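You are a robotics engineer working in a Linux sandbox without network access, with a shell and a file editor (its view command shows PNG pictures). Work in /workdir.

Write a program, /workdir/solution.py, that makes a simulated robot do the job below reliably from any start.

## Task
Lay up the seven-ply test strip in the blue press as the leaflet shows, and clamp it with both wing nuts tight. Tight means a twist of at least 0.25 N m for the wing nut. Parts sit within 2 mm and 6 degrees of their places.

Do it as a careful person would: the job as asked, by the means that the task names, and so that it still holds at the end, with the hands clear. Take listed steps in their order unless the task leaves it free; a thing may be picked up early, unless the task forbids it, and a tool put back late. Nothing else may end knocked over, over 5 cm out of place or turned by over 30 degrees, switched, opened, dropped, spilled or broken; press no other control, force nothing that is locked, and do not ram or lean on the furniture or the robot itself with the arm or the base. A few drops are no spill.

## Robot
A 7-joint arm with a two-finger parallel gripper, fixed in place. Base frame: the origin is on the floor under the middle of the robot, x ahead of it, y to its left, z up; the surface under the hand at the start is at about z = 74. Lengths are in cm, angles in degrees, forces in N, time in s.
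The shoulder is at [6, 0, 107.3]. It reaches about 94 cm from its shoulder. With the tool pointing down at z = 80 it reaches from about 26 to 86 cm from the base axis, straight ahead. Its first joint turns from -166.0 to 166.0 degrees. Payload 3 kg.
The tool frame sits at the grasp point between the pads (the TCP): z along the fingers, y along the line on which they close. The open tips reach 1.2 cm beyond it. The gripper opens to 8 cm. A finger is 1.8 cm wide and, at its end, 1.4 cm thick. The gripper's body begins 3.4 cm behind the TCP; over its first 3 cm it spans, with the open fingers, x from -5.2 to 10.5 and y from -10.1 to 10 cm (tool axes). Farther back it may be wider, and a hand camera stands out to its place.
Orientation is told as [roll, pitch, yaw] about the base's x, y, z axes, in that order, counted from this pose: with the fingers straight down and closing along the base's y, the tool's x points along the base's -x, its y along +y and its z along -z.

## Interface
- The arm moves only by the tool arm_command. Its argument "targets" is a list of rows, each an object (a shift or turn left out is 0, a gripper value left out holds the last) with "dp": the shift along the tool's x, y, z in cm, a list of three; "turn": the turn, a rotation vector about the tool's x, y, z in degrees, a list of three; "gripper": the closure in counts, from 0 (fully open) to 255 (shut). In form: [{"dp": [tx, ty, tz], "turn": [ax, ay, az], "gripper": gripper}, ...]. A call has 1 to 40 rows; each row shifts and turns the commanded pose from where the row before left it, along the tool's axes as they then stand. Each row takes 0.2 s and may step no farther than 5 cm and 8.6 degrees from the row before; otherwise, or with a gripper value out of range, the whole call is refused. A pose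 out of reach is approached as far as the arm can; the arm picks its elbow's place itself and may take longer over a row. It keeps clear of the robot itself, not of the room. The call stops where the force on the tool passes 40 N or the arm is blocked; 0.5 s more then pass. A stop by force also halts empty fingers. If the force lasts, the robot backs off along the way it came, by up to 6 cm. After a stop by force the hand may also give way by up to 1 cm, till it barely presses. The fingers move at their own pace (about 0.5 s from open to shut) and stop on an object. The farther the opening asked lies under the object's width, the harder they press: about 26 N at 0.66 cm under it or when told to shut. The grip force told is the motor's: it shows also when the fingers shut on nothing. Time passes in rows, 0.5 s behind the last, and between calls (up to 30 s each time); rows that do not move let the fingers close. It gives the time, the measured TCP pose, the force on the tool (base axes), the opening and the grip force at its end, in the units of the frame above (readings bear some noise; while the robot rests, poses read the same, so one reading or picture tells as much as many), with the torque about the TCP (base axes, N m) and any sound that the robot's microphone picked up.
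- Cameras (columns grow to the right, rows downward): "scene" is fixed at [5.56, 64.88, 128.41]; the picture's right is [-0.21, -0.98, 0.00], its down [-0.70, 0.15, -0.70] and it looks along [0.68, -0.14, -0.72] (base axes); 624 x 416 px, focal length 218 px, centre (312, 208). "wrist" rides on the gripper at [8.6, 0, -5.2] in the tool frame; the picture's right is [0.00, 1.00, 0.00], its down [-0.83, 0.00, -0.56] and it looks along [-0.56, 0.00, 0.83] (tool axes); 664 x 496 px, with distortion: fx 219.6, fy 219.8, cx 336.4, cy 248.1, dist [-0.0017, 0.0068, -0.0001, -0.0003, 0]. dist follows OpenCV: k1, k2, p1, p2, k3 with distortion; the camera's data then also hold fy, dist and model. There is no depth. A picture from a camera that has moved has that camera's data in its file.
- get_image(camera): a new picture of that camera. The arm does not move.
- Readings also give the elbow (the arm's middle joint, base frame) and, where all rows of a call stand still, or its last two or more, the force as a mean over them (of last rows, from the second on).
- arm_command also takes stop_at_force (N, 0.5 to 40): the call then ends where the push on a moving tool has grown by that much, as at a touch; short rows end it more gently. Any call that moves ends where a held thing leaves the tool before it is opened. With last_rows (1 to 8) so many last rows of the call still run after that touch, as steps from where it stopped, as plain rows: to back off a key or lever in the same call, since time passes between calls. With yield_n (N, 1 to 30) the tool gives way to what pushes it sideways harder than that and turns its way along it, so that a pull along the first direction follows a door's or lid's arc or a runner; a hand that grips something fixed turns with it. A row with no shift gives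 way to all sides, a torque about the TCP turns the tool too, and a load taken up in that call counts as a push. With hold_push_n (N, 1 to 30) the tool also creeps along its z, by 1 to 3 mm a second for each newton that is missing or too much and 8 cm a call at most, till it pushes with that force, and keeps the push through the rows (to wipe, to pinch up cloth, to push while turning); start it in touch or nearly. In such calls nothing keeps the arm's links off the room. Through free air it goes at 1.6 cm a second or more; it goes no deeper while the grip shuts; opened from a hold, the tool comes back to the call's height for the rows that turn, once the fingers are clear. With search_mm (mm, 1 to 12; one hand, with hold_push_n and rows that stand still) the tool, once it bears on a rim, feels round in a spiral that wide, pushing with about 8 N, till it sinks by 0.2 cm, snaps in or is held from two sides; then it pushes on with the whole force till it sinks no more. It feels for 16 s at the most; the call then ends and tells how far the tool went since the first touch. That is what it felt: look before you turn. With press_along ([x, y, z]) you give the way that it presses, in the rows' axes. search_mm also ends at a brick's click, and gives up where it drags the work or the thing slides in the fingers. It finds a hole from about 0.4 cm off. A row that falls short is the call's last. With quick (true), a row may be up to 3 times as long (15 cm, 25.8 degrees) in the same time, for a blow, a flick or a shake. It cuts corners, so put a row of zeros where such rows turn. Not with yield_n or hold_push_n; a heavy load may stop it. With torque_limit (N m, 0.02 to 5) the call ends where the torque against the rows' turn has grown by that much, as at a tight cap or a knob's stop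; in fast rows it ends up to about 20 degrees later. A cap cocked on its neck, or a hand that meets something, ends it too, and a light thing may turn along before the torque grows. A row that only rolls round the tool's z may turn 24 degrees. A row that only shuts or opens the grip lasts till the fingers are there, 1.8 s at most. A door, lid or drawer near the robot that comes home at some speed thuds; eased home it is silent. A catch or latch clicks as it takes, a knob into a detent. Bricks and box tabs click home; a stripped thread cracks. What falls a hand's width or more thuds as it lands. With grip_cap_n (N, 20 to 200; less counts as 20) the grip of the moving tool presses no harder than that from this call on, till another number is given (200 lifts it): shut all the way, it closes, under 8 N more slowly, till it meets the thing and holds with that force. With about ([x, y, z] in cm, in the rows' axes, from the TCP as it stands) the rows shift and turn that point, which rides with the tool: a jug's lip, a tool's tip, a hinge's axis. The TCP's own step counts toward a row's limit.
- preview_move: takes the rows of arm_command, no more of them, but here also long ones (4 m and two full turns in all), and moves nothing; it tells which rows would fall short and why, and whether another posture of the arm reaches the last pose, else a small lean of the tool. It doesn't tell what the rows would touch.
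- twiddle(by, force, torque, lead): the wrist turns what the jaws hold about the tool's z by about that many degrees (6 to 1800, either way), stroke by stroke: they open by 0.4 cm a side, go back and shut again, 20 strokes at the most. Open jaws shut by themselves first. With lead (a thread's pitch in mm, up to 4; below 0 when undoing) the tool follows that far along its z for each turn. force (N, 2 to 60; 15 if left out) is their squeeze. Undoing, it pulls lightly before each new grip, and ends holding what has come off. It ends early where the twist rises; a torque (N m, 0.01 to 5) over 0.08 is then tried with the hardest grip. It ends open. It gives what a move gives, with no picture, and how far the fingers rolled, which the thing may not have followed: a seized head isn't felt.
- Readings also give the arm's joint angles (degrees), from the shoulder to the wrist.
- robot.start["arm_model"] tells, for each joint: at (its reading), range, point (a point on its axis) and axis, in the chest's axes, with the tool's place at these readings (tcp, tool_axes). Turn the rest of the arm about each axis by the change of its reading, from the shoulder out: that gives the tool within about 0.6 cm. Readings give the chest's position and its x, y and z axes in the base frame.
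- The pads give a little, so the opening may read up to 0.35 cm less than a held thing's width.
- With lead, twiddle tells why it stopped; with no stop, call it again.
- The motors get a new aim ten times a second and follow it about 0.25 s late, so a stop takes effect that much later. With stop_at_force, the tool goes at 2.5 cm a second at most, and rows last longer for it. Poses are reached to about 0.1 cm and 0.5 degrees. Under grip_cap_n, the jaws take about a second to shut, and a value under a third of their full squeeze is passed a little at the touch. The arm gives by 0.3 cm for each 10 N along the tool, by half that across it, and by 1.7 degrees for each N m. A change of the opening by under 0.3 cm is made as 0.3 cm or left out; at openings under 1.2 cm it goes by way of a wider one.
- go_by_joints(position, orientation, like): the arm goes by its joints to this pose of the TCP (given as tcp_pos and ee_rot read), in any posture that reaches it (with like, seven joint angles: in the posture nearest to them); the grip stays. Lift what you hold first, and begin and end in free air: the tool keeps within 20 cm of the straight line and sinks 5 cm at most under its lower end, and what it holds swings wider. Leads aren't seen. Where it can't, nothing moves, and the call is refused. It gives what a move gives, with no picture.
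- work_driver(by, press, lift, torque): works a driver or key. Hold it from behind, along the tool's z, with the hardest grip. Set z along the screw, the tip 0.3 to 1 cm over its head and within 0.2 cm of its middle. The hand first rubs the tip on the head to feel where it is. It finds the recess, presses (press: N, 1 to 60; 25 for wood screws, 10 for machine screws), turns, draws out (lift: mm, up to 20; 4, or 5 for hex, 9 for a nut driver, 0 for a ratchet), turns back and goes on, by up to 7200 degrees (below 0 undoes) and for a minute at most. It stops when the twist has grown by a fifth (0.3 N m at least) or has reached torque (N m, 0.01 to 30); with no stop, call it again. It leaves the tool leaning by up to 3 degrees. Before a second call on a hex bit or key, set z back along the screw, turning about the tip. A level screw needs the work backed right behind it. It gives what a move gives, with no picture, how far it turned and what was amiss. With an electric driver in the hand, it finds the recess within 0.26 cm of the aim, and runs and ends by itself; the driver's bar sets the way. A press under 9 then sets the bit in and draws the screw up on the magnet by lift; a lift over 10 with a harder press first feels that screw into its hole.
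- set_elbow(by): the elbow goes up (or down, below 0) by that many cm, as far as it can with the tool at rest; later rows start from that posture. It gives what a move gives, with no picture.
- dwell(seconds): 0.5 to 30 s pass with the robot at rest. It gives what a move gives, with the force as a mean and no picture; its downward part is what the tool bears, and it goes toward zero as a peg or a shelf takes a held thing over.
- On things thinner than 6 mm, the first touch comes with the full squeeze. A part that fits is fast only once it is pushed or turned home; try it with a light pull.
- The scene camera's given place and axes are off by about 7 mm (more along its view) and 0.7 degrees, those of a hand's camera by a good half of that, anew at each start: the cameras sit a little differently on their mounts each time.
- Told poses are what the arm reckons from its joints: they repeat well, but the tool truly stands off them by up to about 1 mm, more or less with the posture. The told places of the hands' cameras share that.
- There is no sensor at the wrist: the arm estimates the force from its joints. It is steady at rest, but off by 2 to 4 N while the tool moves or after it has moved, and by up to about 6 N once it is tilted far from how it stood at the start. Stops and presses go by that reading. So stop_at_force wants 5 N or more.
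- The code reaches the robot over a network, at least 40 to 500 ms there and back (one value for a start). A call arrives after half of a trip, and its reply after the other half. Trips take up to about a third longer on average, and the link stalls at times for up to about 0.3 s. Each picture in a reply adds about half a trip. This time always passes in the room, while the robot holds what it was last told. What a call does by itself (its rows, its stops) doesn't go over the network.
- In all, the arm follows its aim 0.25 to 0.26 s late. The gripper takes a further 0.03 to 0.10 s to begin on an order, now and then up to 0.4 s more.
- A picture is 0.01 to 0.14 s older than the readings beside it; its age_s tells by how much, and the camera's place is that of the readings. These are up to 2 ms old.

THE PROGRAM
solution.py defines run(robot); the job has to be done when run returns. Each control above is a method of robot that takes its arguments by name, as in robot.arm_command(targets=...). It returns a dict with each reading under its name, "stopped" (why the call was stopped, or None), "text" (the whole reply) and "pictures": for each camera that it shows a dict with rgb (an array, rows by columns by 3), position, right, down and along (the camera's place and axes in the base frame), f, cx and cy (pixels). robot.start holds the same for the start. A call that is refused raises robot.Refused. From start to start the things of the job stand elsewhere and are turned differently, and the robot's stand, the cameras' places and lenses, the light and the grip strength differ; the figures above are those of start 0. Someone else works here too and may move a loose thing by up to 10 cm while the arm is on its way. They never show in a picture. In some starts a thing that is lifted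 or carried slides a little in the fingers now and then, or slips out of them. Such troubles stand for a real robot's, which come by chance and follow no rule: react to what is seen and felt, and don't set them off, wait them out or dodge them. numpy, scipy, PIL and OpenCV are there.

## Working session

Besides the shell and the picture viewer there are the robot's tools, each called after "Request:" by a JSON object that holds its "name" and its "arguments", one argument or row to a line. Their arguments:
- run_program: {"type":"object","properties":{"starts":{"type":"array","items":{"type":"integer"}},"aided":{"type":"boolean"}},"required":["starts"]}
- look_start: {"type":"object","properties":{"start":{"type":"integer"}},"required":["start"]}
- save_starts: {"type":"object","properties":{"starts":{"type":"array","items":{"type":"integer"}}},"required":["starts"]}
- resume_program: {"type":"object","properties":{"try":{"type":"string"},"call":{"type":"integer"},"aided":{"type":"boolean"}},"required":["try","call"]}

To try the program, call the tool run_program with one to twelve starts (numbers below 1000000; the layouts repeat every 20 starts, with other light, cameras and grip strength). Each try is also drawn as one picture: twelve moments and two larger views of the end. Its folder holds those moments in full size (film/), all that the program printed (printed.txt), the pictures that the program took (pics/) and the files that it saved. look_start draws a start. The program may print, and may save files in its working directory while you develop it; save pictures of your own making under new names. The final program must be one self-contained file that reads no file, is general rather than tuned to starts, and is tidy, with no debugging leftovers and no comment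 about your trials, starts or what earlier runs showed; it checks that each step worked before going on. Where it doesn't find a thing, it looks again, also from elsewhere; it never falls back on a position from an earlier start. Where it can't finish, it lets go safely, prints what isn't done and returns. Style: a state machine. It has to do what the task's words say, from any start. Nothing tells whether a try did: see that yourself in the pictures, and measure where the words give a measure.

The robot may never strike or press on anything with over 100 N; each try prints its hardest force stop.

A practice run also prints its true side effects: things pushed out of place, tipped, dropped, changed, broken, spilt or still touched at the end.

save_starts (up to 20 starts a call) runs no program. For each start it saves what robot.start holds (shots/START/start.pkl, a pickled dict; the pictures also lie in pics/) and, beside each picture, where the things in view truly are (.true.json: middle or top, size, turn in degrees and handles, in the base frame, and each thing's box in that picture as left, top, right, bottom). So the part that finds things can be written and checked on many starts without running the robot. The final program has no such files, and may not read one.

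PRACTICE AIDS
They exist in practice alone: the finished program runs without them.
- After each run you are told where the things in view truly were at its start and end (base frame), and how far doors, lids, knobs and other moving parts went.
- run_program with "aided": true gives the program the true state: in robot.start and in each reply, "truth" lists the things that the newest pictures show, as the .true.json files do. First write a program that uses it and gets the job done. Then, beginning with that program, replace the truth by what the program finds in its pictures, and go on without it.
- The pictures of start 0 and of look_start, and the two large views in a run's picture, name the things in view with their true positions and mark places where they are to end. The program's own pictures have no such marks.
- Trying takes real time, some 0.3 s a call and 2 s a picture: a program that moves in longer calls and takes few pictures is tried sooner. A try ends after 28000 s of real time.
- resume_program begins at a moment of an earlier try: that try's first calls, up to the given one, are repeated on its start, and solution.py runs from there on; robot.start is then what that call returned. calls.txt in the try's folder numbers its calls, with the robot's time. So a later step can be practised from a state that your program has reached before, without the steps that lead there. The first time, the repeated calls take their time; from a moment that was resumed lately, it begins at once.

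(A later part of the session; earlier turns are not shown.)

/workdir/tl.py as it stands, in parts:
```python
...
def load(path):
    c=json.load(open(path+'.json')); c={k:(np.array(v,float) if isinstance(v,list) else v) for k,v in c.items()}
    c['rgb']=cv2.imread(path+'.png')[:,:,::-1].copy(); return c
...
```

```bash
cd /workdir && python - <<'E'
import json,glob,collections
D=collections.defaultdict(collections.Counter)
for s in range(20):
    for f in glob.glob(f'shots/{s}/pics/*.true.json'):
        for t in json.load(open(f))['things']:
            D[t['name']][(tuple(t['foot_top_z']),tuple(t['size']))]+=1
for k,v in D.items(): print(k,dict(v))
E
grep -E "placed|in hand|let go|butted|TROUBLE|low|high" runs/007_start5/log.txt | cut -c1-150
```

```text
face veneer {((75.8, 76.1), (21.0, 5.2, 0.3)): 80}
crossband {((75.8, 76.2), (7.0, 5.2, 0.4)): 360}
core veneer {((75.8, 76.1), (21.0, 5.2, 0.3)): 80}
pressure plate {((74.0, 75.0), (21.0, 5.2, 1.0)): 40}
clamp beam {((74.0, 77.0), (32.0, 4.0, 3.0)): 40}
thick washer {((75.6, 76.0), (2.8, 2.7, 0.4)): 36}
wing nut {((73.2, 77.1), (5.4, 2.0, 2.6)): 2, ((74.0, 76.0), (5.4, 2.0, 2.6)): 2}
   #1 arm t=1 p=[44.76, -0.22, 107.56] r=[-0.1, 0.1, 0.2] F=[0.0, 0.0, -0.1] T=[0.0, 0.0, -0.01] w=8.00 g=0  mean force: [-0.12, 0.02, 0.08] | joints 
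  high [ 41.59 -32.65  76.45   0.32  -0.2  106.16] [(15, 1.0), (40, 1.0), (15, 1.0), (40, 1.0)]
   #26 arm t=58 p=[41.32, -31.44, 87.64] r=[0.1, 0.2, -73.7] F=[-1.9, -1.2, -0.4] T=[0.31, -0.28, -0.07] w=6.60 g=0  mean force: [-1.92, -1.16, -0.41]
   #27 arm t=59 p=[41.27, -31.35, 80.7] r=[0.1, 0.2, -73.6] F=[-2.1, -0.3, 1.0] T=[0.0, -0.37, 0.15] w=6.60 g=0  joints allow a turn about the tool's 
  low [ 41.6  -32.64  76.4   -0.05  -0.8  106.15] [(30, 1.0), (80, 1.0), (30, 1.0), (80, 1.0)]
   #29 arm t=62 p=[41.26, -31.35, 77.1] r=[0.1, 0.2, -73.7] F=[0.1, -0.7, 0.2] T=[0.12, -0.14, 0.25] w=6.60 g=0  joints allow a turn about the tool's 
   #30 arm t=63 p=[41.25, -31.35, 77.1] r=[0.1, 0.2, -73.7] F=[0.0, -0.6, 0.1] T=[0.1, -0.14, 0.26] w=5.08 g=37  mean force: [0.11, -0.65, 0.12] | joi
   #32 arm t=66 p=[41.22, -31.4, 87.59] r=[0.1, 0.3, -73.7] F=[-0.6, 0.6, -0.8] T=[0.01, -0.27, -0.11] w=5.08 g=36  joints allow a turn about the tool
  in hand [ 1.34  0.03 -0.72  0.12 -0.03 -0.2 ] [(0, 0), (27, 0.93), (15, 1.0), (28, 1.0)]
   #35 arm t=70 p=[53.43, 10.47, 80.75] r=[0.1, -0.1, -89.5] F=[-2.4, -0.3, 0.0] T=[0.1, -0.32, 0.11] w=5.08 g=37  joints allow a turn about the tool'
  in hand [ 1.31 -0.01 -0.72  0.19 -0.1  -0.27] [(0, 0), (26, 1.0), (15, 1.0), (28, 0.96)]
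   #37 arm t=71 p=[53.45, 10.38, 80.72] r=[-0.3, 0.2, -89.9] F=[-2.5, -0.9, -0.3] T=[0.1, -0.4, 0.05] w=5.08 g=37  joints allow a turn about the tool'
   #38 arm t=72 p=[53.44, 10.4, 80.7] r=[-0.3, 0.2, -89.7] F=[-1.9, 0.2, 0.4] T=[0.03, -0.34, -0.04] w=5.08 g=37  joints allow a turn about the tool's
   #39 arm t=74 p=[53.45, 10.43, 77.13] r=[-0.3, 0.2, -89.7] F=[-1.2, -1.0, -1.1] T=[0.21, -0.28, -0.03] w=5.08 g=37  joints allow a turn about the to
  let go [  0.04  -0.03   0.61  -0.16  -0.17 179.94]
   #40 arm t=76 p=[53.44, 10.43, 77.09] r=[-0.4, 0.2, -89.7] F=[-1.5, -0.6, -1.0] T=[0.21, -0.31, -0.01] w=6.18 g=0  mean force: [-1.47, -0.68, -0.6] 
   #41 arm t=77 p=[53.4, 10.38, 87.6] r=[-0.4, 0.1, -89.7] F=[-1.8, 1.1, 0.1] T=[-0.11, -0.3, -0.06] w=6.18 g=0  joints allow a turn about the tool's 
  placed face veneer of ply 1 [-0.03  0.06  0.26  0.08  0.19 -0.09] [(15, 1.0), (40, 0.97), (15, 1.0), (40, 0.9)]
  high [34.32 38.98 76.64  0.02  0.02 90.48] [(15, 1.0), (21, 1.0), (0, 0), (21, 1.0)]
   #45 arm t=83 p=[34.34, 39.29, 87.61] r=[0.1, 0.0, 90.2] F=[-1.0, 0.8, 0.9] T=[0.14, -0.36, -0.13] w=6.58 g=0  mean force: [-1.02, 0.83, 0.89] | joi
   #46 arm t=84 p=[34.33, 39.02, 80.75] r=[0.1, 0.0, 90.3] F=[-1.4, 0.5, 1.2] T=[0.06, -0.32, -0.1] w=6.58 g=0  joints allow a turn about the tool's z
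  low [34.3  39.05 76.53 -0.25  0.33 90.54] [(30, 1.0), (42, 1.0), (0, 0), (42, 1.0)]
   #48 arm t=87 p=[34.33, 39.13, 77.1] r=[0.1, 0.0, 90.3] F=[-1.2, 1.0, 0.0] T=[-0.04, -0.3, 0.13] w=6.58 g=0  joints allow a turn about the tool's z 
   #49 arm t=88 p=[34.32, 39.13, 77.11] r=[0.1, 0.0, 90.7] F=[-0.9, 0.5, 0.3] T=[-0.01, -0.27, 0.14] w=5.08 g=37  mean force: [-0.95, 0.56, 0.2] | joi
   #51 arm t=91 p=[34.31, 39.12, 87.61] r=[0.1, 0.0, 90.7] F=[-1.9, -0.2, 0.0] T=[0.07, -0.34, -0.26] w=5.08 g=37  joints allow a turn about the tool'
  in hand [ 0.   -0.09 -0.58 -1.28  0.02  0.18] [(15, 1.0), (4, 1.0), (15, 1.0), (4, 1.0)]
   #54 arm t=96 p=[53.39, 16.05, 80.69] r=[1.2, -0.2, 90.0] F=[-0.3, 1.0, 1.4] T=[-0.04, -0.15, 0.06] w=5.08 g=37  joints allow a turn about the tool'
  in hand [-0.   -0.1  -0.6  -1.54  0.15  0.17] [(15, 1.0), (4, 1.0), (15, 1.0), (4, 1.0)]
   #56 arm t=97 p=[53.33, 15.79, 80.71] r=[1.7, -0.1, 90.1] F=[0.2, 1.7, 1.8] T=[-0.13, -0.16, 0.13] w=5.08 g=37  joints allow a turn about the tool's
   #57 arm t=99 p=[53.36, 15.81, 77.38] r=[1.6, -0.1, 90.1] F=[-0.9, -0.4, 2.2] T=[0.14, -0.32, 0.05] w=5.08 g=38  joints allow a turn about the tool'
   #58 arm t=100 p=[53.36, 16.12, 77.37] r=[1.7, -0.1, 90.2] F=[0.8, -2.9, 1.1] T=[0.22, -0.38, 0.0] w=5.08 g=37  joints allow a turn about the tool's
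  let go [ 7.04 -0.05  0.97  0.16  0.05  0.28]
   #59 arm t=101 p=[53.32, 16.22, 77.36] r=[1.7, -0.1, 89.7] F=[-1.4, -1.2, 0.7] T=[0.17, -0.37, -0.14] w=6.18 g=0  mean force: [-0.73, -1.68, 0.85] |
   #60 arm t=103 p=[53.27, 16.21, 87.62] r=[1.6, 0.0, 89.7] F=[-1.4, 0.2, -0.2] T=[0.05, -0.25, -0.12] w=6.18 g=0  joints allow a turn about the tool'
  placed crossband 1 of ply 2 [ 0.04 -0.06  0.2  -0.03  0.3  -0.04] [(15, 0.87), (21, 0.81), (0, 0), (21, 1.0)]
  high [42.57 39.22 76.65 -0.01  0.04 91.84] [(15, 1.0), (21, 1.0), (0, 0), (21, 1.0)]
   #64 arm t=108 p=[42.65, 39.38, 87.62] r=[-0.1, -0.1, 91.7] F=[-1.8, 1.2, 1.0] T=[0.0, -0.35, 0.02] w=6.58 g=0  mean force: [-1.88, 1.19, 1.05] | jo
   #65 arm t=109 p=[42.62, 39.23, 80.76] r=[-0.1, -0.1, 91.6] F=[-0.5, 1.2, 0.7] T=[-0.08, -0.19, 0.01] w=6.58 g=0  joints allow a turn about the tool
  low [42.57 39.28 76.55 -0.2   0.18 91.79] [(30, 1.0), (42, 1.0), (0, 0), (42, 1.0)]
   #67 arm t=111 p=[42.6, 39.28, 77.21] r=[-0.1, -0.1, 91.7] F=[-2.9, -0.3, 1.1] T=[0.11, -0.39, 0.06] w=6.58 g=0  joints allow a turn about the tool'
   #68 arm t=113 p=[42.59, 39.28, 77.17] r=[-0.1, -0.2, 91.7] F=[-2.7, 0.0, 0.4] T=[0.06, -0.35, 0.02] w=5.08 g=37  mean force: [-2.77, -0.07, 0.81] |
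   #70 arm t=115 p=[42.51, 39.27, 87.57] r=[-0.1, -0.1, 91.7] F=[-1.8, -0.4, -1.6] T=[0.19, -0.34, -0.03] w=5.08 g=37  joints allow a turn about the t
  in hand [ 0.09 -0.07 -0.6  -1.06  0.07  0.45] [(15, 1.0), (4, 1.0), (15, 1.0), (3, 1.0)]
   #73 arm t=120 p=[53.36, 8.98, 80.67] r=[1.1, -0.1, 89.5] F=[-0.7, 1.2, 0.9] T=[-0.08, -0.17, -0.11] w=5.08 g=36  joints allow a turn about the tool
  in hand [ 0.06 -0.08 -0.6  -1.28  0.1   0.44] [(15, 1.0), (4, 1.0), (15, 1.0), (3, 1.0)]
   #75 arm t=122 p=[53.4, 8.64, 80.76] r=[1.2, -0.1, 89.5] F=[-0.3, 0.2, 0.3] T=[-0.03, -0.09, -0.19] w=5.08 g=37  joints allow a turn about the tool'
   #76 arm t=124 p=[53.43, 8.67, 77.39] r=[1.2, -0.1, 89.5] F=[-0.9, 0.8, -0.3] T=[0.0, -0.37, 0.07] w=5.08 g=37  joints allow a turn about the tool's
   #77 arm t=124 p=[53.39, 9.09, 77.45] r=[1.1, 0.0, 89.7] F=[0.7, -3.8, 0.6] T=[0.25, -0.53, 0.05] w=5.08 g=37  joints allow a turn about the tool's 
  let go [ 0.07 -0.05  1.04 -0.18  0.1   0.05]
   #78 arm t=126 p=[53.35, 9.18, 77.41] r=[1.1, -0.1, 89.7] F=[-1.3, -0.8, 0.1] T=[0.32, -0.45, -0.08] w=6.18 g=0  mean force: [-1.05, -1.45, 0.17] | 
   #79 arm t=128 p=[53.36, 9.17, 87.58] r=[1.1, 0.0, 89.7] F=[-0.7, 1.2, -0.3] T=[-0.16, -0.24, -0.11] w=6.18 g=0  joints allow a turn about the tool'
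  placed crossband 2 of ply 2 [-0.06 -0.09  0.21  0.03  0.05 -0.47] [(15, 0.33), (21, 0.86), (0, 0), (21, 1.0)]
  high [34.05 48.14 76.63  0.05  0.01 91.61] [(15, 1.0), (21, 1.0), (0, 0), (21, 1.0)]
   #83 arm t=132 p=[34.12, 48.28, 87.64] r=[0.3, -0.1, 91.8] F=[-1.1, -0.5, 0.4] T=[0.07, -0.23, -0.15] w=6.58 g=0  mean force: [-1.17, -0.51, 0.43] |
   #84 arm t=134 p=[34.09, 48.13, 80.76] r=[0.3, -0.1, 91.8] F=[-1.4, -0.6, 0.4] T=[0.07, -0.27, 0.13] w=6.58 g=0  joints allow a turn about the tool'
  low [34.04 48.18 76.56  0.25 -0.38 91.57] [(30, 1.0), (42, 1.0), (0, 0), (42, 1.0)]
   #86 arm t=137 p=[34.0, 48.13, 77.17] r=[0.0, 0.0, 91.8] F=[-1.6, -1.4, -0.1] T=[0.05, -0.33, 0.13] w=6.58 g=0  joints allow a turn about the tool's
   #87 arm t=138 p=[33.99, 48.15, 77.19] r=[-0.1, 0.0, 91.8] F=[-1.8, -0.8, -0.2] T=[0.0, -0.34, 0.1] w=5.08 g=37  mean force: [-1.77, -0.94, -0.22] |
   #89 arm t=141 p=[34.02, 48.17, 87.64] r=[-0.1, 0.0, 91.8] F=[-1.9, 0.1, 0.1] T=[0.03, -0.29, -0.08] w=5.08 g=37  joints allow a turn about the tool
  in hand [ 0.14 -0.   -0.68 -1.15  0.25 -0.04] [(15, 1.0), (4, 1.0), (15, 0.27), (4, 1.0)]
   #92 arm t=146 p=[53.4, 2.25, 80.82] r=[1.1, -0.5, -90.0] F=[-1.0, -0.2, 1.4] T=[0.1, -0.28, -0.01] w=5.08 g=37  joints allow a turn about the tool'
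  in hand [ 0.12 -0.   -0.66 -1.81  0.31  0.08] [(15, 1.0), (4, 1.0), (15, 0.87), (4, 1.0)]
   #94 arm t=148 p=[53.46, 2.1, 80.81] r=[1.9, -0.3, -90.0] F=[-1.5, -0.4, 0.7] T=[0.0, -0.24, -0.12] w=5.08 g=37  joints allow a turn about the tool'
   #95 arm t=149 p=[53.46, 2.1, 80.85] r=[1.8, -0.3, -90.0] F=[-1.5, -0.6, 0.5] T=[0.06, -0.31, -0.09] w=5.08 g=37  joints allow a turn about the tool
   #96 arm t=150 p=[53.46, 2.09, 80.87] r=[1.8, -0.3, -90.0] F=[-1.6, -0.1, 0.7] T=[0.1, -0.31, 0.02] w=5.08 g=37  joints allow a turn about the tool'
   #97 arm t=152 p=[53.35, 2.25, 77.45] r=[1.8, -0.3, -89.9] F=[-0.8, 4.4, 2.2] T=[0.05, -0.12, 0.15] w=5.08 g=37  joints allow a turn about the tool'
   #98 arm t=153 p=[53.35, 2.25, 77.44] r=[1.8, -0.2, -89.9] F=[-0.8, 4.0, 2.3] T=[0.01, -0.16, 0.15] w=5.08 g=37  joints allow a turn about the tool'
  let go [  -6.95    0.05    0.98    0.16    0.02 -179.91]
   #99 arm t=154 p=[53.43, 2.12, 77.41] r=[1.8, -0.2, -89.9] F=[-1.4, 0.7, 0.3] T=[-0.06, -0.2, 0.03] w=6.18 g=0  mean force: [-1.24, 1.39, 0.83] | jo
   #100 arm t=155 p=[53.32, 2.11, 87.56] r=[1.8, -0.3, -89.8] F=[-1.0, 1.3, 0.3] T=[-0.1, -0.28, 0.01] w=6.18 g=0  joints allow a turn about the tool'
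  placed crossband 3 of ply 2 [-0.   -0.04  0.19  0.07  0.31 -0.02] [(15, 0.67), (21, 0.95), (0, 0), (21, 0.71)]
  high [ 49.42 -30.15  76.45   0.31  -0.14 107.64] [(15, 1.0), (40, 1.0), (15, 1.0), (40, 1.0)]
   #104 arm t=159 p=[49.06, -29.0, 87.61] r=[-0.1, 0.3, -72.5] F=[0.0, -0.5, 0.8] T=[0.03, -0.16, -0.02] w=6.58 g=0  mean force: [0.01, -0.56, 0.68] |
   #105 arm t=160 p=[49.05, -28.93, 80.69] r=[-0.1, 0.3, -72.4] F=[-0.4, -1.2, 0.7] T=[0.09, -0.17, 0.01] w=6.58 g=0  joints allow a turn about the to
  low [ 49.41 -30.16  76.43   0.38   0.12 107.63] [(30, 1.0), (80, 1.0), (30, 1.0), (80, 1.0)]
   #107 arm t=163 p=[49.02, -28.92, 77.12] r=[-0.1, 0.3, -72.5] F=[-1.2, 0.8, 0.8] T=[-0.07, -0.31, 0.11] w=6.58 g=0  joints allow a turn about the to
   #108 arm t=164 p=[49.04, -28.94, 77.15] r=[-0.1, -0.1, -72.4] F=[-1.0, 0.6, -0.2] T=[-0.06, -0.35, 0.04] w=5.08 g=37  mean force: [-0.96, 0.66, 0.2
   #110 arm t=167 p=[48.96, -28.84, 87.57] r=[-0.2, -0.1, -72.4] F=[-2.1, 0.8, 0.0] T=[0.03, -0.33, -0.18] w=5.08 g=36  joints allow a turn about the 
  in hand [ 1.31  0.02 -0.71  0.41  0.26  0.12] [(0, 0), (27, 0.96), (15, 1.0), (28, 1.0)]
   #113 arm t=171 p=[53.4, 10.45, 80.71] r=[-0.2, -0.3, -90.0] F=[-0.7, -0.3, -0.4] T=[0.05, -0.35, 0.01] w=5.08 g=37  joints allow a turn about the t
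  in hand [ 1.3   0.05 -0.7   0.6   0.21  0.03] [(0, 0), (26, 1.0), (15, 1.0), (29, 0.93)]
   #115 arm t=172 p=[53.32, 10.43, 80.72] r=[-0.4, -0.3, -90.0] F=[-1.1, 1.1, -0.4] T=[-0.07, -0.34, 0.04] w=5.08 g=37  joints allow a turn about the 
   #116 arm t=173 p=[53.34, 10.44, 80.73] r=[-0.4, -0.3, -90.0] F=[-1.5, 0.3, 0.6] T=[0.08, -0.42, 0.06] w=5.08 g=37  joints allow a turn about the to
   #117 arm t=174 p=[53.34, 10.44, 80.75] r=[-0.4, -0.3, -90.0] F=[-0.8, 0.2, 0.0] T=[0.15, -0.31, 0.09] w=5.08 g=37  joints allow a turn about the to
   #118 arm t=176 p=[53.34, 10.44, 80.77] r=[-0.4, -0.3, -90.0] F=[-0.9, 0.4, 0.3] T=[0.14, -0.31, 0.06] w=5.08 g=37  joints allow a turn about the to
   #119 arm t=177 p=[53.36, 10.44, 80.75] r=[-0.3, -0.3, -90.0] F=[-0.7, 1.0, 0.6] T=[-0.03, -0.27, 0.08] w=5.08 g=37  joints allow a turn about the t
   #120 arm t=178 p=[53.38, 10.43, 77.8] r=[-0.3, -0.2, -90.0] F=[-2.8, -0.4, 1.7] T=[-0.03, -0.56, 0.11] w=5.08 g=37  joints allow a turn about the t
  let go [  0.05  -0.02   1.3   -0.02   0.47 179.94]
   #121 arm t=180 p=[53.37, 10.43, 77.79] r=[-0.4, -0.2, -90.0] F=[-3.0, -0.4, 1.5] T=[-0.04, -0.57, 0.12] w=6.18 g=0  mean force: [-2.84, -0.43, 1.5]
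   #122 arm t=181 p=[53.27, 10.41, 87.64] r=[-0.6, -0.2, -90.0] F=[-1.2, -0.5, 0.3] T=[0.07, -0.28, -0.04] w=6.18 g=0  joints allow a turn about the t
  placed core veneer of ply 3 [-0.02 -0.01  0.24  0.06  0.25 -0.04] [(15, 0.93), (40, 0.97), (15, 0.87), (40, 0.82)]
  high [50.9  39.48 76.63 -0.03 -0.01 93.35] [(15, 1.0), (21, 1.0), (0, 0), (21, 1.0)]
   #126 arm t=187 p=[50.89, 39.69, 87.63] r=[0.2, -0.1, 93.4] F=[-1.6, 0.4, 0.2] T=[0.07, -0.47, 0.05] w=6.58 g=0  mean force: [-1.45, 0.31, 0.1] | jo
   #127 arm t=189 p=[50.91, 39.49, 80.78] r=[-0.1, 0.0, 93.3] F=[-2.3, -1.3, 0.1] T=[0.15, -0.5, 0.08] w=6.58 g=0  joints allow a turn about the tool'
  low [50.89 39.54 76.54 -0.37  0.03 93.34] [(30, 1.0), (42, 1.0), (0, 0), (42, 1.0)]
   #129 arm t=191 p=[50.87, 39.6, 77.18] r=[-0.1, -0.1, 93.4] F=[-1.5, -0.4, 1.7] T=[-0.01, -0.23, 0.12] w=6.58 g=0  joints allow a turn about the too
   #130 arm t=193 p=[50.87, 39.6, 77.18] r=[-0.1, -0.1, 93.4] F=[-1.4, -0.5, 1.7] T=[-0.02, -0.23, 0.12] w=5.08 g=37  mean force: [-1.49, -0.39, 1.82]
   #132 arm t=195 p=[50.88, 39.58, 87.58] r=[-0.1, 0.0, 93.4] F=[-1.2, 0.7, -0.3] T=[-0.03, -0.25, -0.2] w=5.08 g=37  joints allow a turn about the to
  in hand [ 0.06 -0.08 -0.67 -1.31  0.12  0.31] [(15, 1.0), (4, 1.0), (15, 1.0), (4, 1.0)]
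   #135 arm t=200 p=[53.37, 16.04, 80.76] r=[1.4, -0.3, 89.9] F=[-3.0, 0.7, 1.4] T=[0.01, -0.39, 0.01] w=5.08 g=37  joints allow a turn about the tool
  in hand [ 0.01 -0.12 -0.63 -1.6   0.24  0.37] [(15, 1.0), (4, 1.0), (15, 1.0), (4, 1.0)]
   #137 arm t=201 p=[53.31, 15.84, 80.8] r=[1.3, -0.3, 90.0] F=[-1.3, 0.5, 0.9] T=[0.03, -0.26, -0.02] w=5.08 g=37  joints allow a turn about the tool
   #138 arm t=203 p=[53.36, 15.81, 78.1] r=[1.3, -0.3, 90.0] F=[1.1, 0.2, 0.7] T=[-0.09, -0.29, 0.12] w=5.08 g=37  joints allow a turn about the tool'
   #139 arm t=204 p=[53.36, 16.07, 78.1] r=[1.4, -0.2, 90.0] F=[1.2, -3.1, -0.2] T=[-0.03, -0.34, 0.09] w=5.08 g=37  joints allow a turn about the too
  let go [ 7.   -0.07  1.67 -0.2   0.04  0.28]
   #140 arm t=204 p=[53.27, 16.26, 78.03] r=[1.4, -0.2, 89.7] F=[-1.2, -0.7, -1.8] T=[0.0, -0.25, -0.01] w=6.18 g=0  mean force: [-0.48, -1.47, -1.06]
   #141 arm t=206 p=[53.3, 16.22, 87.6] r=[1.4, -0.2, 89.6] F=[-2.2, 0.0, 0.2] T=[0.1, -0.47, -0.15] w=6.18 g=0  joints allow a turn about the tool's 
  placed crossband 1 of ply 4 [ 0.03 -0.05  0.19 -0.03  0.39 -0.  ] [(15, 0.93), (21, 0.81), (0, 0), (21, 1.0)]
  high [42.32 48.4  76.65  0.02  0.01 92.24] [(15, 1.0), (21, 1.0), (0, 0), (21, 1.0)]
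   #145 arm t=210 p=[42.33, 48.65, 87.59] r=[0.2, 0.0, 92.0] F=[-1.1, -1.7, 0.1] T=[0.28, -0.32, 0.01] w=6.58 g=0  mean force: [-1.05, -1.86, 0.23] | 
   #146 arm t=211 p=[42.32, 48.37, 80.77] r=[0.3, 0.0, 92.0] F=[-1.3, -0.5, -0.4] T=[0.21, -0.26, -0.01] w=6.58 g=0  joints allow a turn about the too
  low [42.33 48.49 76.52 -0.71 -0.03 92.2 ] [(30, 1.0), (42, 1.0), (0, 0), (42, 1.0)]
   #148 arm t=213 p=[42.35, 48.5, 77.1] r=[0.3, 0.0, 92.0] F=[-0.7, -1.2, -1.5] T=[0.3, -0.12, 0.2] w=6.58 g=0  joints allow a turn about the tool's z
< truncated lines 121-177 >
...in hand [-0.01 -0.09 -0.56 -1.13 -0.17  0.29] [(15, 1.0), (4, 1.0), (15, 1.0), (4, 1.0)]
   #214 arm t=300 p=[53.33, 16.04, 80.68] r=[0.8, 0.3, 89.8] F=[-1.6, 0.1, -0.6] T=[0.02, -0.44, 0.08] w=5.08 g=37  joints allow a turn about the tool
  in hand [-0.   -0.08 -0.6  -1.25  0.02  0.22] [(15, 1.0), (4, 1.0), (15, 1.0), (4, 1.0)]
   #216 arm t=302 p=[53.31, 15.83, 80.69] r=[1.4, -0.1, 89.8] F=[-1.7, 1.8, -0.9] T=[-0.11, -0.4, 0.1] w=5.08 g=37  joints allow a turn about the tool
   #217 arm t=303 p=[53.39, 15.85, 78.85] r=[1.3, -0.1, 89.9] F=[1.7, -0.2, 1.2] T=[0.07, -0.27, 0.29] w=5.08 g=37  joints allow a turn about the tool
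   #218 arm t=304 p=[53.38, 16.05, 78.74] r=[1.4, 0.0, 89.8] F=[1.4, -4.4, -0.8] T=[0.09, -0.35, 0.21] w=5.08 g=37  joints allow a turn about the tool
  let go [ 6.97 -0.04  2.34  0.15  0.02 -0.07]
   #219 arm t=305 p=[53.38, 16.04, 78.73] r=[1.5, -0.1, 89.9] F=[-0.7, -0.5, 0.4] T=[0.13, -0.31, 0.1] w=6.18 g=0  mean force: [-0.6, -0.58, 0.39] | j
   #220 arm t=307 p=[53.29, 16.16, 87.59] r=[1.4, -0.1, 89.8] F=[-0.1, -1.3, 0.2] T=[0.19, -0.25, 0.06] w=6.18 g=0  joints allow a turn about the tool
  placed crossband 1 of ply 6 [-0.02 -0.08  0.16 -0.02  0.38 -0.14] [(15, 1.0), (21, 0.86), (0, 0), (21, 1.0)]
  high [42.05 57.58 76.63 -0.    0.01 94.17] [(15, 1.0), (21, 1.0), (0, 0), (21, 1.0)]
   #224 arm t=311 p=[42.09, 57.81, 87.62] r=[0.1, -0.1, 94.4] F=[-1.1, -1.0, -0.6] T=[0.12, -0.28, -0.09] w=6.58 g=0  mean force: [-0.99, -0.86, -0.54
   #225 arm t=312 p=[42.08, 57.6, 80.74] r=[0.1, -0.1, 94.4] F=[-0.5, -2.3, -1.1] T=[0.3, -0.26, -0.02] w=6.58 g=0  joints allow a turn about the tool
  low [42.07 57.68 76.51 -0.61  0.49 94.14] [(30, 1.0), (42, 1.0), (0, 0), (42, 1.0)]
   #227 arm t=315 p=[42.09, 57.7, 77.15] r=[0.1, -0.1, 94.4] F=[-3.4, 0.1, -0.3] T=[-0.04, -0.53, 0.0] w=6.58 g=0  joints allow a turn about the tool'
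   #228 arm t=316 p=[42.1, 57.66, 77.1] r=[0.1, -0.1, 94.4] F=[-3.1, 0.3, -0.2] T=[-0.03, -0.49, 0.05] w=5.08 g=37  mean force: [-3.04, 0.34, -0.24] |
   #230 arm t=318 p=[42.0, 57.66, 87.61] r=[0.1, 0.0, 94.4] F=[-1.5, -0.7, 0.2] T=[0.11, -0.33, -0.09] w=5.08 g=37  joints allow a turn about the tool
  in hand [ 0.06 -0.09 -0.53 -1.79  0.3   0.21] [(15, 1.0), (4, 1.0), (15, 0.87), (3, 1.0)]
   #233 arm t=322 p=[53.35, 9.03, 80.7] r=[1.8, -0.5, 90.1] F=[-0.6, 0.3, 1.3] T=[0.02, -0.16, -0.11] w=5.08 g=36  joints allow a turn about the tool'
  in hand [ 0.34 -0.07 -0.61 -1.    1.29  0.05] [(15, 0.47), (4, 1.0), (15, 0.67), (2, 1.0)]
   #235 arm t=324 p=[53.35, 8.32, 80.68] r=[1.0, -1.2, 90.1] F=[-1.1, -0.6, 0.7] T=[0.08, -0.24, -0.12] w=5.08 g=37  joints allow a turn about the too
   #236 arm t=325 p=[53.39, 8.34, 78.82] r=[1.0, -1.2, 90.2] F=[-1.4, 1.8, -0.4] T=[-0.23, -0.37, 0.07] w=5.08 g=37  joints allow a turn about the too
   #237 arm t=326 p=[53.41, 8.83, 78.82] r=[1.0, -1.1, 90.2] F=[-0.6, 1.6, 0.5] T=[-0.13, -0.27, -0.1] w=5.08 g=37  joints allow a turn about the tool
  let go [ 0.11 -0.06  2.41 -0.    0.19  0.17]
   #238 arm t=327 p=[53.4, 8.83, 78.82] r=[1.0, -1.2, 90.2] F=[-0.7, 1.7, 0.5] T=[-0.16, -0.29, -0.1] w=6.18 g=0  mean force: [-0.56, 1.75, 0.49] | jo
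   #239 arm t=329 p=[53.31, 8.81, 87.55] r=[1.0, -1.1, 90.1] F=[-3.1, 0.1, -1.2] T=[0.0, -0.43, -0.05] w=6.18 g=0  joints allow a turn about the tool'
  placed crossband 2 of ply 6 [-0.22 -0.07  0.14 -0.01  0.45 -0.1 ] [(15, 1.0), (21, 0.9), (0, 0), (21, 1.0)]
  high [50.35 57.85 76.62 -0.   -0.02 89.32] [(15, 1.0), (21, 1.0), (0, 0), (21, 1.0)]
   #243 arm t=333 p=[50.37, 58.04, 87.56] r=[0.0, 0.0, 89.4] F=[-1.8, -0.2, -0.2] T=[0.14, -0.36, 0.1] w=6.58 g=0  mean force: [-1.98, -0.28, -0.05] |
   #244 arm t=335 p=[50.4, 57.83, 80.74] r=[0.0, 0.0, 89.4] F=[-1.0, 0.1, -0.2] T=[-0.02, -0.26, 0.04] w=6.58 g=0  joints allow a turn about the tool'
  low [50.35 57.93 76.51 -0.24  0.7  89.35] [(30, 1.0), (42, 1.0), (0, 0), (42, 1.0)]
   #246 arm t=337 p=[50.31, 57.94, 77.18] r=[0.0, 0.0, 89.4] F=[-0.9, 0.0, 0.4] T=[0.05, -0.38, 0.1] w=6.58 g=0  joints allow a turn about the tool's 
   #247 arm t=339 p=[50.3, 57.93, 77.17] r=[0.0, 0.0, 89.4] F=[-1.1, 0.0, 0.2] T=[0.06, -0.4, 0.1] w=5.08 g=37  mean force: [-1.07, -0.01, 0.23] | joi
   #249 arm t=341 p=[50.35, 57.88, 87.58] r=[0.0, 0.0, 89.4] F=[-1.9, 0.2, 0.9] T=[-0.03, -0.34, -0.05] w=5.08 g=37  joints allow a turn about the too
  in hand [ 0.05 -0.   -0.66 -0.76 -0.07 -0.02] [(15, 1.0), (4, 1.0), (15, 0.67), (4, 1.0)]
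   #252 arm t=347 p=[53.43, 2.15, 80.71] r=[0.6, 0.3, -90.0] F=[-1.6, 0.8, -2.6] T=[-0.04, -0.29, 0.05] w=5.08 g=37  joints allow a turn about the too
  in hand [ 0.01 -0.   -0.65 -0.99  0.04 -0.12] [(15, 1.0), (4, 1.0), (15, 1.0), (4, 1.0)]
   #254 arm t=348 p=[53.45, 1.99, 80.77] r=[1.2, -0.2, -90.0] F=[-0.2, 0.6, -1.1] T=[-0.01, -0.21, 0.02] w=5.08 g=37  joints allow a turn about the to
   #255 arm t=350 p=[53.43, 2.11, 78.9] r=[1.0, 0.2, -89.6] F=[-1.5, 4.8, 5.6] T=[0.21, 0.03, 0.07] w=5.08 g=37  joints allow a turn about the tool's 
   #256 arm t=350 p=[53.43, 2.11, 78.89] r=[0.9, 0.3, -89.6] F=[-1.4, 4.4, 5.4] T=[0.26, 0.02, 0.09] w=5.08 g=37  joints allow a turn about the tool's
  let go [  -6.98   -0.02    2.44    0.54    0.14 -179.81]
   #257 arm t=352 p=[53.41, 2.12, 78.88] r=[0.9, 0.3, -89.6] F=[-0.1, -0.1, 0.1] T=[0.07, -0.1, 0.07] w=6.18 g=0  mean force: [-0.11, 0.16, 0.26] | jo
   #258 arm t=354 p=[53.34, 2.01, 87.6] r=[1.0, -0.2, -89.6] F=[-0.5, 1.1, -1.7] T=[-0.1, -0.32, -0.08] w=6.18 g=0  joints allow a turn about the tool
  placed crossband 3 of ply 6 [-0.04  0.    0.15  0.01  0.52  0.1 ] [(15, 1.0), (21, 1.0), (0, 0), (21, 0.9)]
  high [ 57.18 -27.58  76.43   0.27  -0.19 106.66] [(15, 1.0), (40, 1.0), (15, 0.73), (40, 1.0)]
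   #262 arm t=358 p=[56.89, -26.4, 87.61] r=[0.0, 0.1, -73.5] F=[0.4, 1.0, -0.4] T=[-0.07, -0.11, -0.08] w=6.58 g=0  mean force: [0.29, 0.91, -0.44] |
   #263 arm t=359 p=[56.84, -26.29, 80.63] r=[0.0, 0.2, -73.5] F=[-1.6, -0.1, 0.5] T=[-0.06, -0.32, -0.02] w=6.58 g=0  joints allow a turn about the t
  low [ 57.19 -27.6   76.42   0.01  -0.42 106.64] [(30, 1.0), (80, 1.0), (30, 0.87), (80, 1.0)]
   #265 arm t=361 p=[56.83, -26.35, 77.11] r=[0.0, 0.2, -73.5] F=[-1.2, 0.5, -0.6] T=[0.01, -0.24, 0.09] w=6.58 g=0  joints allow a turn about the too
   #266 arm t=363 p=[56.82, -26.35, 77.09] r=[0.0, 0.1, -73.5] F=[-1.3, 0.3, -0.6] T=[0.02, -0.25, 0.1] w=5.08 g=37  mean force: [-1.25, 0.52, -0.57] 
   #268 arm t=365 p=[56.81, -26.3, 87.55] r=[-0.1, 0.2, -73.5] F=[-1.7, -0.3, 0.0] T=[-0.05, -0.35, -0.03] w=5.08 g=37  joints allow a turn about the 
  in hand [ 1.34  0.04 -0.71  0.56 -0.01  0.08] [(0, 0), (26, 0.96), (15, 1.0), (29, 1.0)]
   #271 arm t=369 p=[53.36, 10.38, 80.66] r=[-0.5, 0.1, -90.0] F=[-1.5, -0.1, 0.6] T=[0.09, -0.3, 0.09] w=5.08 g=37  joints allow a turn about the too
  in hand [ 1.28  0.03 -0.67  0.66  0.06  0.12] [(0, 0), (27, 1.0), (15, 1.0), (28, 0.93)]
   #273 arm t=371 p=[53.39, 10.4, 79.2] r=[-0.5, 0.1, -90.0] F=[-0.1, 2.0, -0.4] T=[0.15, -0.28, 0.12] w=5.08 g=37  joints allow a turn about the tool
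  let go [   0.04    0.      2.73    0.25   -0.25 -179.97]
   #274 arm t=372 p=[53.44, 10.28, 79.19] r=[-0.5, 0.1, -90.0] F=[0.0, 0.6, 0.3] T=[0.06, -0.24, 0.11] w=6.18 g=0  mean force: [-0.15, 0.88, 0.1] | jo
   #275 arm t=373 p=[53.31, 10.31, 87.55] r=[-0.5, 0.1, -90.0] F=[-2.2, 0.3, 0.7] T=[0.04, -0.45, -0.07] w=6.18 g=0  joints allow a turn about the too
  placed face veneer of ply 7 [-0.02  0.03  0.15  0.    0.3   0.03] [(15, 1.0), (40, 0.93), (15, 1.0), (40, 0.9)]
  high [34.06  3.08 75.27 -0.   -0.05 81.8 ] [(15, 1.0), (40, 1.0), (15, 1.0), (40, 1.0)]
   #279 arm t=381 p=[34.8, 8.4, 87.56] r=[0.0, 16.0, 81.6] F=[-1.1, 1.1, 0.5] T=[-0.02, -0.27, 0.07] w=6.58 g=0  mean force: [-1.23, 1.18, 0.47] | joi
   #280 arm t=382 p=[34.87, 8.42, 79.32] r=[0.0, 16.0, 81.6] F=[-2.6, -0.8, -0.7] T=[0.03, -0.5, 0.14] w=6.58 g=0  joints allow a turn about the tool'
  low [34.07  3.06 75.28  0.05 -0.27 81.84] [(30, 1.0), (75, 1.0), (15, 1.0), (75, 1.0)]
   #282 arm t=384 p=[34.86, 8.43, 75.82] r=[0.0, 16.0, 81.6] F=[-1.1, 0.7, 0.3] T=[-0.19, -0.26, 0.17] w=6.58 g=0  joints allow a turn about the tool'
   #283 arm t=386 p=[34.85, 8.43, 75.81] r=[0.1, 15.7, 81.7] F=[-1.1, 0.4, 0.2] T=[-0.13, -0.27, 0.14] w=5.15 g=37  mean force: [-1.25, 0.64, 0.44] | 
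   #285 arm t=388 p=[34.81, 8.42, 87.6] r=[0.1, 15.9, 81.7] F=[-1.7, 0.3, -4.5] T=[0.04, -0.37, -0.05] w=5.15 g=37  joints allow a turn about the tool
  in hand [ -5.11  -0.1   -1.9   -0.04 -15.7   -0.02] [(15, 1.0), (22, 1.0), (0, 0), (22, 1.0)]
   #288 arm t=392 p=[53.27, 14.56, 81.13] r=[0.0, 15.7, 90.3] F=[-1.5, -0.4, -2.4] T=[0.12, -0.42, 0.23] w=5.15 g=37  joints allow a turn about the to
  in hand [ -5.11  -0.06  -1.92   0.15 -15.76  -0.11] [(15, 1.0), (22, 1.0), (0, 0), (22, 1.0)]
   #290 arm t=393 p=[53.34, 14.54, 81.09] r=[0.1, 15.7, 90.2] F=[-1.1, -0.3, -2.7] T=[0.09, -0.32, 0.13] w=5.15 g=36  joints allow a turn about the to
   #291 arm t=394 p=[53.37, 14.53, 79.8] r=[0.1, 15.6, 90.2] F=[-1.9, 1.3, -0.7] T=[-0.07, -0.44, 0.18] w=5.15 g=37  joints allow a turn about the too
  let go [ 0.01 -0.03  3.52  0.23 -0.16 -0.05]
   #292 arm t=395 p=[53.37, 14.53, 79.8] r=[0.1, 15.6, 90.2] F=[-2.0, 0.5, 0.9] T=[-0.09, -0.55, 0.19] w=6.25 g=0  mean force: [-1.85, 0.7, 0.55] | jo
   #293 arm t=397 p=[53.28, 14.51, 87.64] r=[0.1, 15.6, 90.2] F=[-2.7, -0.2, -1.1] T=[-0.03, -0.53, 0.07] w=6.25 g=0  joints allow a turn about the to
  placed pressure plate [-0.04 -0.04  0.2  -0.07 -0.2   0.02] [(15, 1.0), (39, 1.0), (0, 0), (39, 1.0)]
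  high [43.33  8.56 77.19  0.16 -0.22 92.06] [(12, 1.0), (40, 1.0), (12, 1.0), (40, 0.97)]
   #297 arm t=401 p=[43.5, 4.01, 87.57] r=[0.0, 8.0, 92.2] F=[-0.8, -0.7, -0.3] T=[0.15, -0.22, 0.09] w=5.45 g=0  mean force: [-0.86, -0.48, -0.35] | 
   #298 arm t=402 p=[43.52, 4.02, 80.89] r=[0.0, 8.0, 92.2] F=[-1.7, 1.3, 0.3] T=[-0.14, -0.51, 0.05] w=5.45 g=0  joints allow a turn about the tool's
  low [43.34  8.53 77.18  0.38 -0.06 92.05] [(12, 1.0), (71, 1.0), (24, 1.0), (71, 0.99)]
   #300 arm t=405 p=[43.53, 3.93, 77.45] r=[0.0, 7.9, 92.3] F=[-0.8, -1.1, 0.5] T=[0.18, -0.43, 0.14] w=5.45 g=0  joints allow a turn about the tool's
   #301 arm t=407 p=[43.51, 3.89, 77.35] r=[0.1, 8.0, 92.3] F=[-1.7, -0.4, 1.3] T=[0.06, -0.47, 0.17] w=3.98 g=37  mean force: [-1.6, -0.61, 1.18] | j
   #303 arm t=410 p=[43.57, 3.86, 87.59] r=[0.1, 8.2, 92.2] F=[-1.8, 0.3, -3.9] T=[-0.24, -0.4, 0.08] w=3.98 g=37  joints allow a turn about the tool'
  in hand [ 4.62 -0.11  0.49 -0.43 -8.12  0.17] [(0, 0), (14, 1.0), (0, 0), (12, 1.0)]
   #306 arm t=414 p=[53.36, 4.43, 86.88] r=[0.2, 8.0, 90.4] F=[-1.8, -2.0, -3.2] T=[0.06, -0.45, 0.07] w=3.98 g=37  joints allow a turn about the tool
  in hand [ 4.61 -0.1   0.51 -0.4  -8.1   0.16] [(0, 0), (13, 1.0), (0, 0), (12, 1.0)]
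   #308 arm t=415 p=[53.37, 4.41, 86.86] r=[0.2, 8.0, 90.4] F=[-1.7, -0.8, -3.8] T=[-0.06, -0.4, 0.0] w=3.98 g=36  joints allow a turn about the tool'
   #309 arm t=416 p=[53.37, 4.38, 86.89] r=[0.2, 8.0, 90.4] F=[-1.1, -0.6, -3.8] T=[-0.03, -0.32, 0.01] w=3.98 g=37  joints allow a turn about the too
   #310 arm t=418 p=[53.36, 4.44, 86.87] r=[0.2, 8.0, 90.4] F=[-0.7, 0.5, -4.7] T=[-0.15, -0.26, 0.06] w=3.98 g=37  joints allow a turn about the tool
   #311 arm t=419 p=[53.36, 4.41, 86.9] r=[0.2, 8.0, 90.4] F=[-0.6, -0.5, -4.5] T=[-0.1, -0.25, 0.11] w=3.98 g=38  joints allow a turn about the tool'
   #312 arm t=420 p=[53.38, 4.38, 86.9] r=[0.2, 8.0, 90.4] F=[-0.3, -0.5, -4.4] T=[-0.11, -0.14, 0.08] w=3.98 g=37  joints allow a turn about the tool
   #313 arm t=422 p=[53.35, 4.42, 82.42] r=[0.2, 8.2, 90.2] F=[-1.6, -2.1, -1.7] T=[-0.2, -0.3, 0.05] w=3.98 g=38  joints allow a turn about the tool'
  let go [-0.02  0.08  6.44  0.1   0.2  -0.15]
   #314 arm t=423 p=[53.38, 4.45, 82.46] r=[0.2, 8.2, 90.2] F=[-2.2, 0.9, -0.2] T=[-0.05, -0.31, -0.01] w=4.98 g=0  mean force: [-2.17, 0.04, -0.83] |
   #315 arm t=424 p=[53.36, 4.49, 87.62] r=[0.2, 8.1, 90.2] F=[-1.5, 0.1, -0.4] T=[0.15, -0.43, -0.12] w=4.98 g=0  joints allow a turn about the tool'
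  placed clamp beam [ 0.02 -0.07 -0.06  0.07 -0.13 -0.02] [(0, 0), (36, 0.97), (12, 1.0), (36, 0.72)]
  high [62.04 52.91 76.4   0.01 -0.    0.  ] [(10, 1.0), (10, 1.0), (3, 1.0), (4, 1.0)]
   #319 arm t=431 p=[62.0, 53.01, 87.61] r=[0.0, 0.0, 80.1] F=[-1.9, 0.2, -0.9] T=[0.09, -0.47, -0.15] w=4.18 g=0  mean force: [-1.77, 0.2, -0.9] | jo
   #320 arm t=432 p=[62.03, 52.93, 80.74] r=[0.0, 0.0, 80.1] F=[-0.6, 0.4, -0.7] T=[-0.08, -0.24, 0.08] w=4.18 g=0  joints allow a turn about the tool
  low [62.07 52.99 76.24 -0.82  0.36  0.  ] [(20, 1.0), (20, 1.0), (3, 1.0), (7, 1.0)]
   #322 arm t=434 p=[62.04, 53.01, 77.03] r=[0.0, 0.0, 80.1] F=[-0.6, -0.2, -0.5] T=[0.02, -0.22, 0.18] w=4.18 g=0  joints allow a turn about the tool
   #323 arm t=435 p=[62.04, 53.01, 77.02] r=[0.0, 0.0, 80.1] F=[-0.6, 0.0, -0.4] T=[0.0, -0.22, 0.18] w=2.57 g=37  mean force: [-0.5, -0.14, -0.49] | 
   #325 arm t=438 p=[62.02, 53.03, 87.55] r=[0.0, 0.0, 80.1] F=[-0.6, -0.5, 1.1] T=[0.03, -0.25, 0.1] w=2.57 g=36  joints allow a turn about the tool'
  in hand [-0.12 -0.04 -0.79 -0.06 -0.38 -0.1 ] [(5, 1.0), (3, 1.0), (4, 0.75), (3, 1.0)]
   #328 arm t=442 p=[53.33, 22.87, 84.83] r=[-0.1, 0.0, 60.3] F=[-2.6, 1.2, 1.4] T=[-0.07, -0.4, 0.15] w=2.57 g=37  joints allow a turn about the tool
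  in hand [-0.03 -0.04 -0.8  -0.05 -0.16 -0.1 ] [(5, 1.0), (4, 1.0), (4, 0.25), (3, 0.67)]
   #330 arm t=444 p=[53.4, 22.91, 84.91] r=[-0.1, 0.0, 60.3] F=[-2.1, 0.2, 0.0] T=[-0.02, -0.4, 0.04] w=2.57 g=36  joints allow a turn about the tool'
   #331 arm t=445 p=[53.39, 22.9, 84.72] r=[-0.1, 0.0, 60.3] F=[-2.5, 0.4, 0.1] T=[0.07, -0.43, -0.09] w=2.57 g=37 STOP stopped in row 1: the force on
  let go [ 13.78  -0.03   8.12  -0.19  -0.12 -29.89]
   #332 arm t=446 p=[53.27, 22.9, 84.72] r=[-0.1, 0.0, 60.3] F=[-2.5, 0.2, 0.9] T=[0.13, -0.36, -0.04] w=3.87 g=0  mean force: [-2.47, 0.2, 0.43] | jo
   #333 arm t=447 p=[53.27, 22.89, 87.58] r=[-0.1, 0.0, 60.3] F=[-1.4, -0.7, 1.7] T=[0.1, -0.27, -0.29] w=3.87 g=0  joints allow a turn about the tool
  placed washer 1 [ 0.07 -0.12  0.07  0.   -0.19  0.  ] [(10, 1.0), (2, 1.0), (2, 1.0), (10, 1.0)]
  high [62.33 58.63 76.34  0.   -0.    0.  ] [(10, 1.0), (10, 1.0), (2, 1.0), (4, 1.0)]
   #337 arm t=455 p=[62.31, 58.81, 87.64] r=[0.2, -7.9, 80.1] F=[-2.4, -0.8, 0.3] T=[0.2, -0.47, -0.06] w=4.17 g=0  mean force: [-2.44, -0.93, 0.26] |
   #338 arm t=457 p=[62.3, 58.65, 80.8] r=[0.2, -7.9, 80.1] F=[-0.1, 0.2, -0.7] T=[0.04, -0.17, 0.0] w=4.17 g=0  joints allow a turn about the tool's 
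  low [62.33 58.69 76.21  0.7   0.41  0.  ] [(20, 1.0), (20, 1.0), (6, 1.0), (9, 1.0)]
   #340 arm t=459 p=[62.26, 58.67, 77.17] r=[0.2, -7.9, 80.1] F=[-1.6, 1.2, 1.0] T=[-0.08, -0.37, 0.0] w=4.17 g=0  joints allow a turn about the tool'
   #341 arm t=460 p=[62.25, 58.65, 77.26] r=[0.2, -7.9, 80.1] F=[-1.7, 1.3, 2.3] T=[-0.09, -0.32, 0.1] w=0.00 g=29  mean force: [-1.71, 1.11, 2.1] | j
```

```bash
cd /workdir && grep -E "^  (placed|let go|butted|TROUBLE|grip|spot)|^== (search|choose|tick|give)" runs/011_start5/log.txt | cut -c1-130 | sed -n '48,100p'
```

```text
  butted [-0.37 -0.    1.    0.   -0.08 -0.12]
  placed crossband 2 of ply 2 [-0.37 -0.08  0.11 -0.03  0.97 -0.07] [(15, 1.0), (21, 0.86), (0, 0), (21, 1.0), (0, 0)]
  TROUBLE the crossband 2 of ply 2 does not lie right
== search [2 laid] after call 78 t=151 cpu=41
  spot crossband 0.93 0.89 [53.52  8.68 76.39 -0.47 -0.9  90.1 ]
  spot crossband 0.91 0.89 [53.52  8.68 76.39 -0.46 -0.9  90.11]
  spot crossband 0.89 0.89 [53.52  8.68 76.39 -0.49 -0.93 90.1 ]
  spot crossband 0.86 0.91 [53.52  8.68 76.39 -0.6  -0.94 90.09]
  spot crossband 0.85 0.41 [ 53.54  17.07  75.96 -14.33   5.44  87.46]
  spot crossband 0.78 0.86 [53.48 15.95 76.43 -1.85  0.13 90.11]
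  spot crossband 0.71 0.89 [53.52  8.68 76.39 -0.46 -0.89 90.11]
  spot crossband 0.69 0.89 [53.52  8.68 76.39 -0.49 -0.88 90.1 ]
== choose [2 laid] after call 85 t=160 cpu=48
  grip crossband 1.56 (array([53.51,  8.68, 77.25, -0.6 , -0.94, 90.09]), 6.6)
  let go [-0.34 -0.03  0.82 -0.1  -0.07 -0.1 ]
  butted [ 0.13  0.01  0.81 -0.    0.03 -0.2 ]
  placed crossband 2 of ply 2 [ 0.06 -0.07  0.16 -0.04 -0.44 -0.09] [(15, 0.53), (21, 0.9), (0, 0), (21, 1.0), (0, 0)]
== tick_off [2 laid] after call 103 t=193 cpu=48
== choose [3 laid] after call 103 t=193 cpu=48
  grip crossband 0.02 (array([34.05, 48.37, 76.81,  0.02,  0.01, 91.68]), 6.6)
  let go [  -7.03   -0.03    1.03    0.27    0.16 -179.9 ]
  placed crossband 3 of ply 2 [-0.01  0.06  0.13  0.11 -0.09  0.21] [(15, 0.73), (21, 0.86), (0, 0), (21, 0.71), (0, 0)]
== tick_off [3 laid] after call 118 t=216 cpu=49
== choose [4 laid] after call 118 t=216 cpu=49
  grip core veneer 0.14 (array([ 49.09, -28.97,  76.8 ,  -0.04,   0.07, -72.32]), 6.6)
  let go [ 0.03 -0.03  1.16 -0.    0.19 -0.07]
  placed core veneer of ply 3 [-0.02 -0.05  0.12 -0.15 -0.35 -0.09] [(15, 0.8), (40, 0.88), (15, 1.0), (40, 0.95), (0, 0)]
== tick_off [4 laid] after call 135 t=239 cpu=50
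== choose [5 laid] after call 135 t=239 cpu=50
  grip crossband 0.01 (array([42.33, 48.61, 76.81,  0.01,  0.02, 92.03]), 6.6)
  let go [ 6.69 -0.04  1.76  0.2   0.1  -0.04]
  butted [ 6.79 -0.01  1.63  0.2   0.1   0.06]
  placed crossband 1 of ply 4 [-0.26 -0.08  0.09  0.03  0.84 -0.17] [(15, 0.93), (21, 0.81), (0, 0), (21, 0.95), (0, 0)]
  TROUBLE the crossband 1 of ply 4 does not lie right
== search [5 laid] after call 154 t=267 cpu=51
  spot crossband 0.75 0.83 [53.54 15.81 77.05  0.28  0.01 90.53]
  spot crossband 0.67 0.83 [53.54 15.81 77.05  0.36  0.02 90.51]
  spot crossband 0.63 0.45 [ 53.57  13.93  76.24  22.52 -23.7   88.67]
  spot crossband 0.60 0.83 [53.54 15.81 77.05  0.29 -0.01 90.51]
  spot crossband 0.54 0.35 [53.02 14.63 78.38  7.15 24.7   4.17]
  spot crossband 0.53 0.40 [ 50.25  42.25  74.42   1.39 -26.83   3.38]
  spot crossband 0.53 0.83 [53.54 15.81 77.05  0.35  0.08 90.52]
  spot crossband 0.49 0.38 [51.09 39.83 73.78  1.3   2.85  3.79]
  spot crossband 1.00 1.00 [50.38 57.98 76.3  -1.02  1.2  89.43]
  spot crossband 0.99 1.00 [50.38 57.98 76.3  -1.01  1.22 89.45]
  spot crossband 0.98 1.00 [50.64 48.8  76.31 -0.72 -1.53 90.05]
  spot crossband 0.98 1.00 [42.11 57.87 76.17 -0.48  4.02 95.2 ]
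  spot crossband 0.97 1.00 [33.86 57.45 76.22  0.26 -1.04 88.52]
  spot crossband 0.97 1.00 [33.85 57.46 76.21  0.22 -1.12 88.49]
  spot crossband 0.97 1.00 [42.11 57.87 76.17 -0.42  4.02 95.19]
  spot crossband 0.96 1.00 [50.38 57.97 76.3  -1.    1.14 89.41]
  spot crossband 0.99 1.00 [50.56 48.86 76.22 -0.62 -1.95 90.18]
  spot crossband 0.99 0.97 [42.05 57.72 76.25 -0.25 -0.71 93.99]
```

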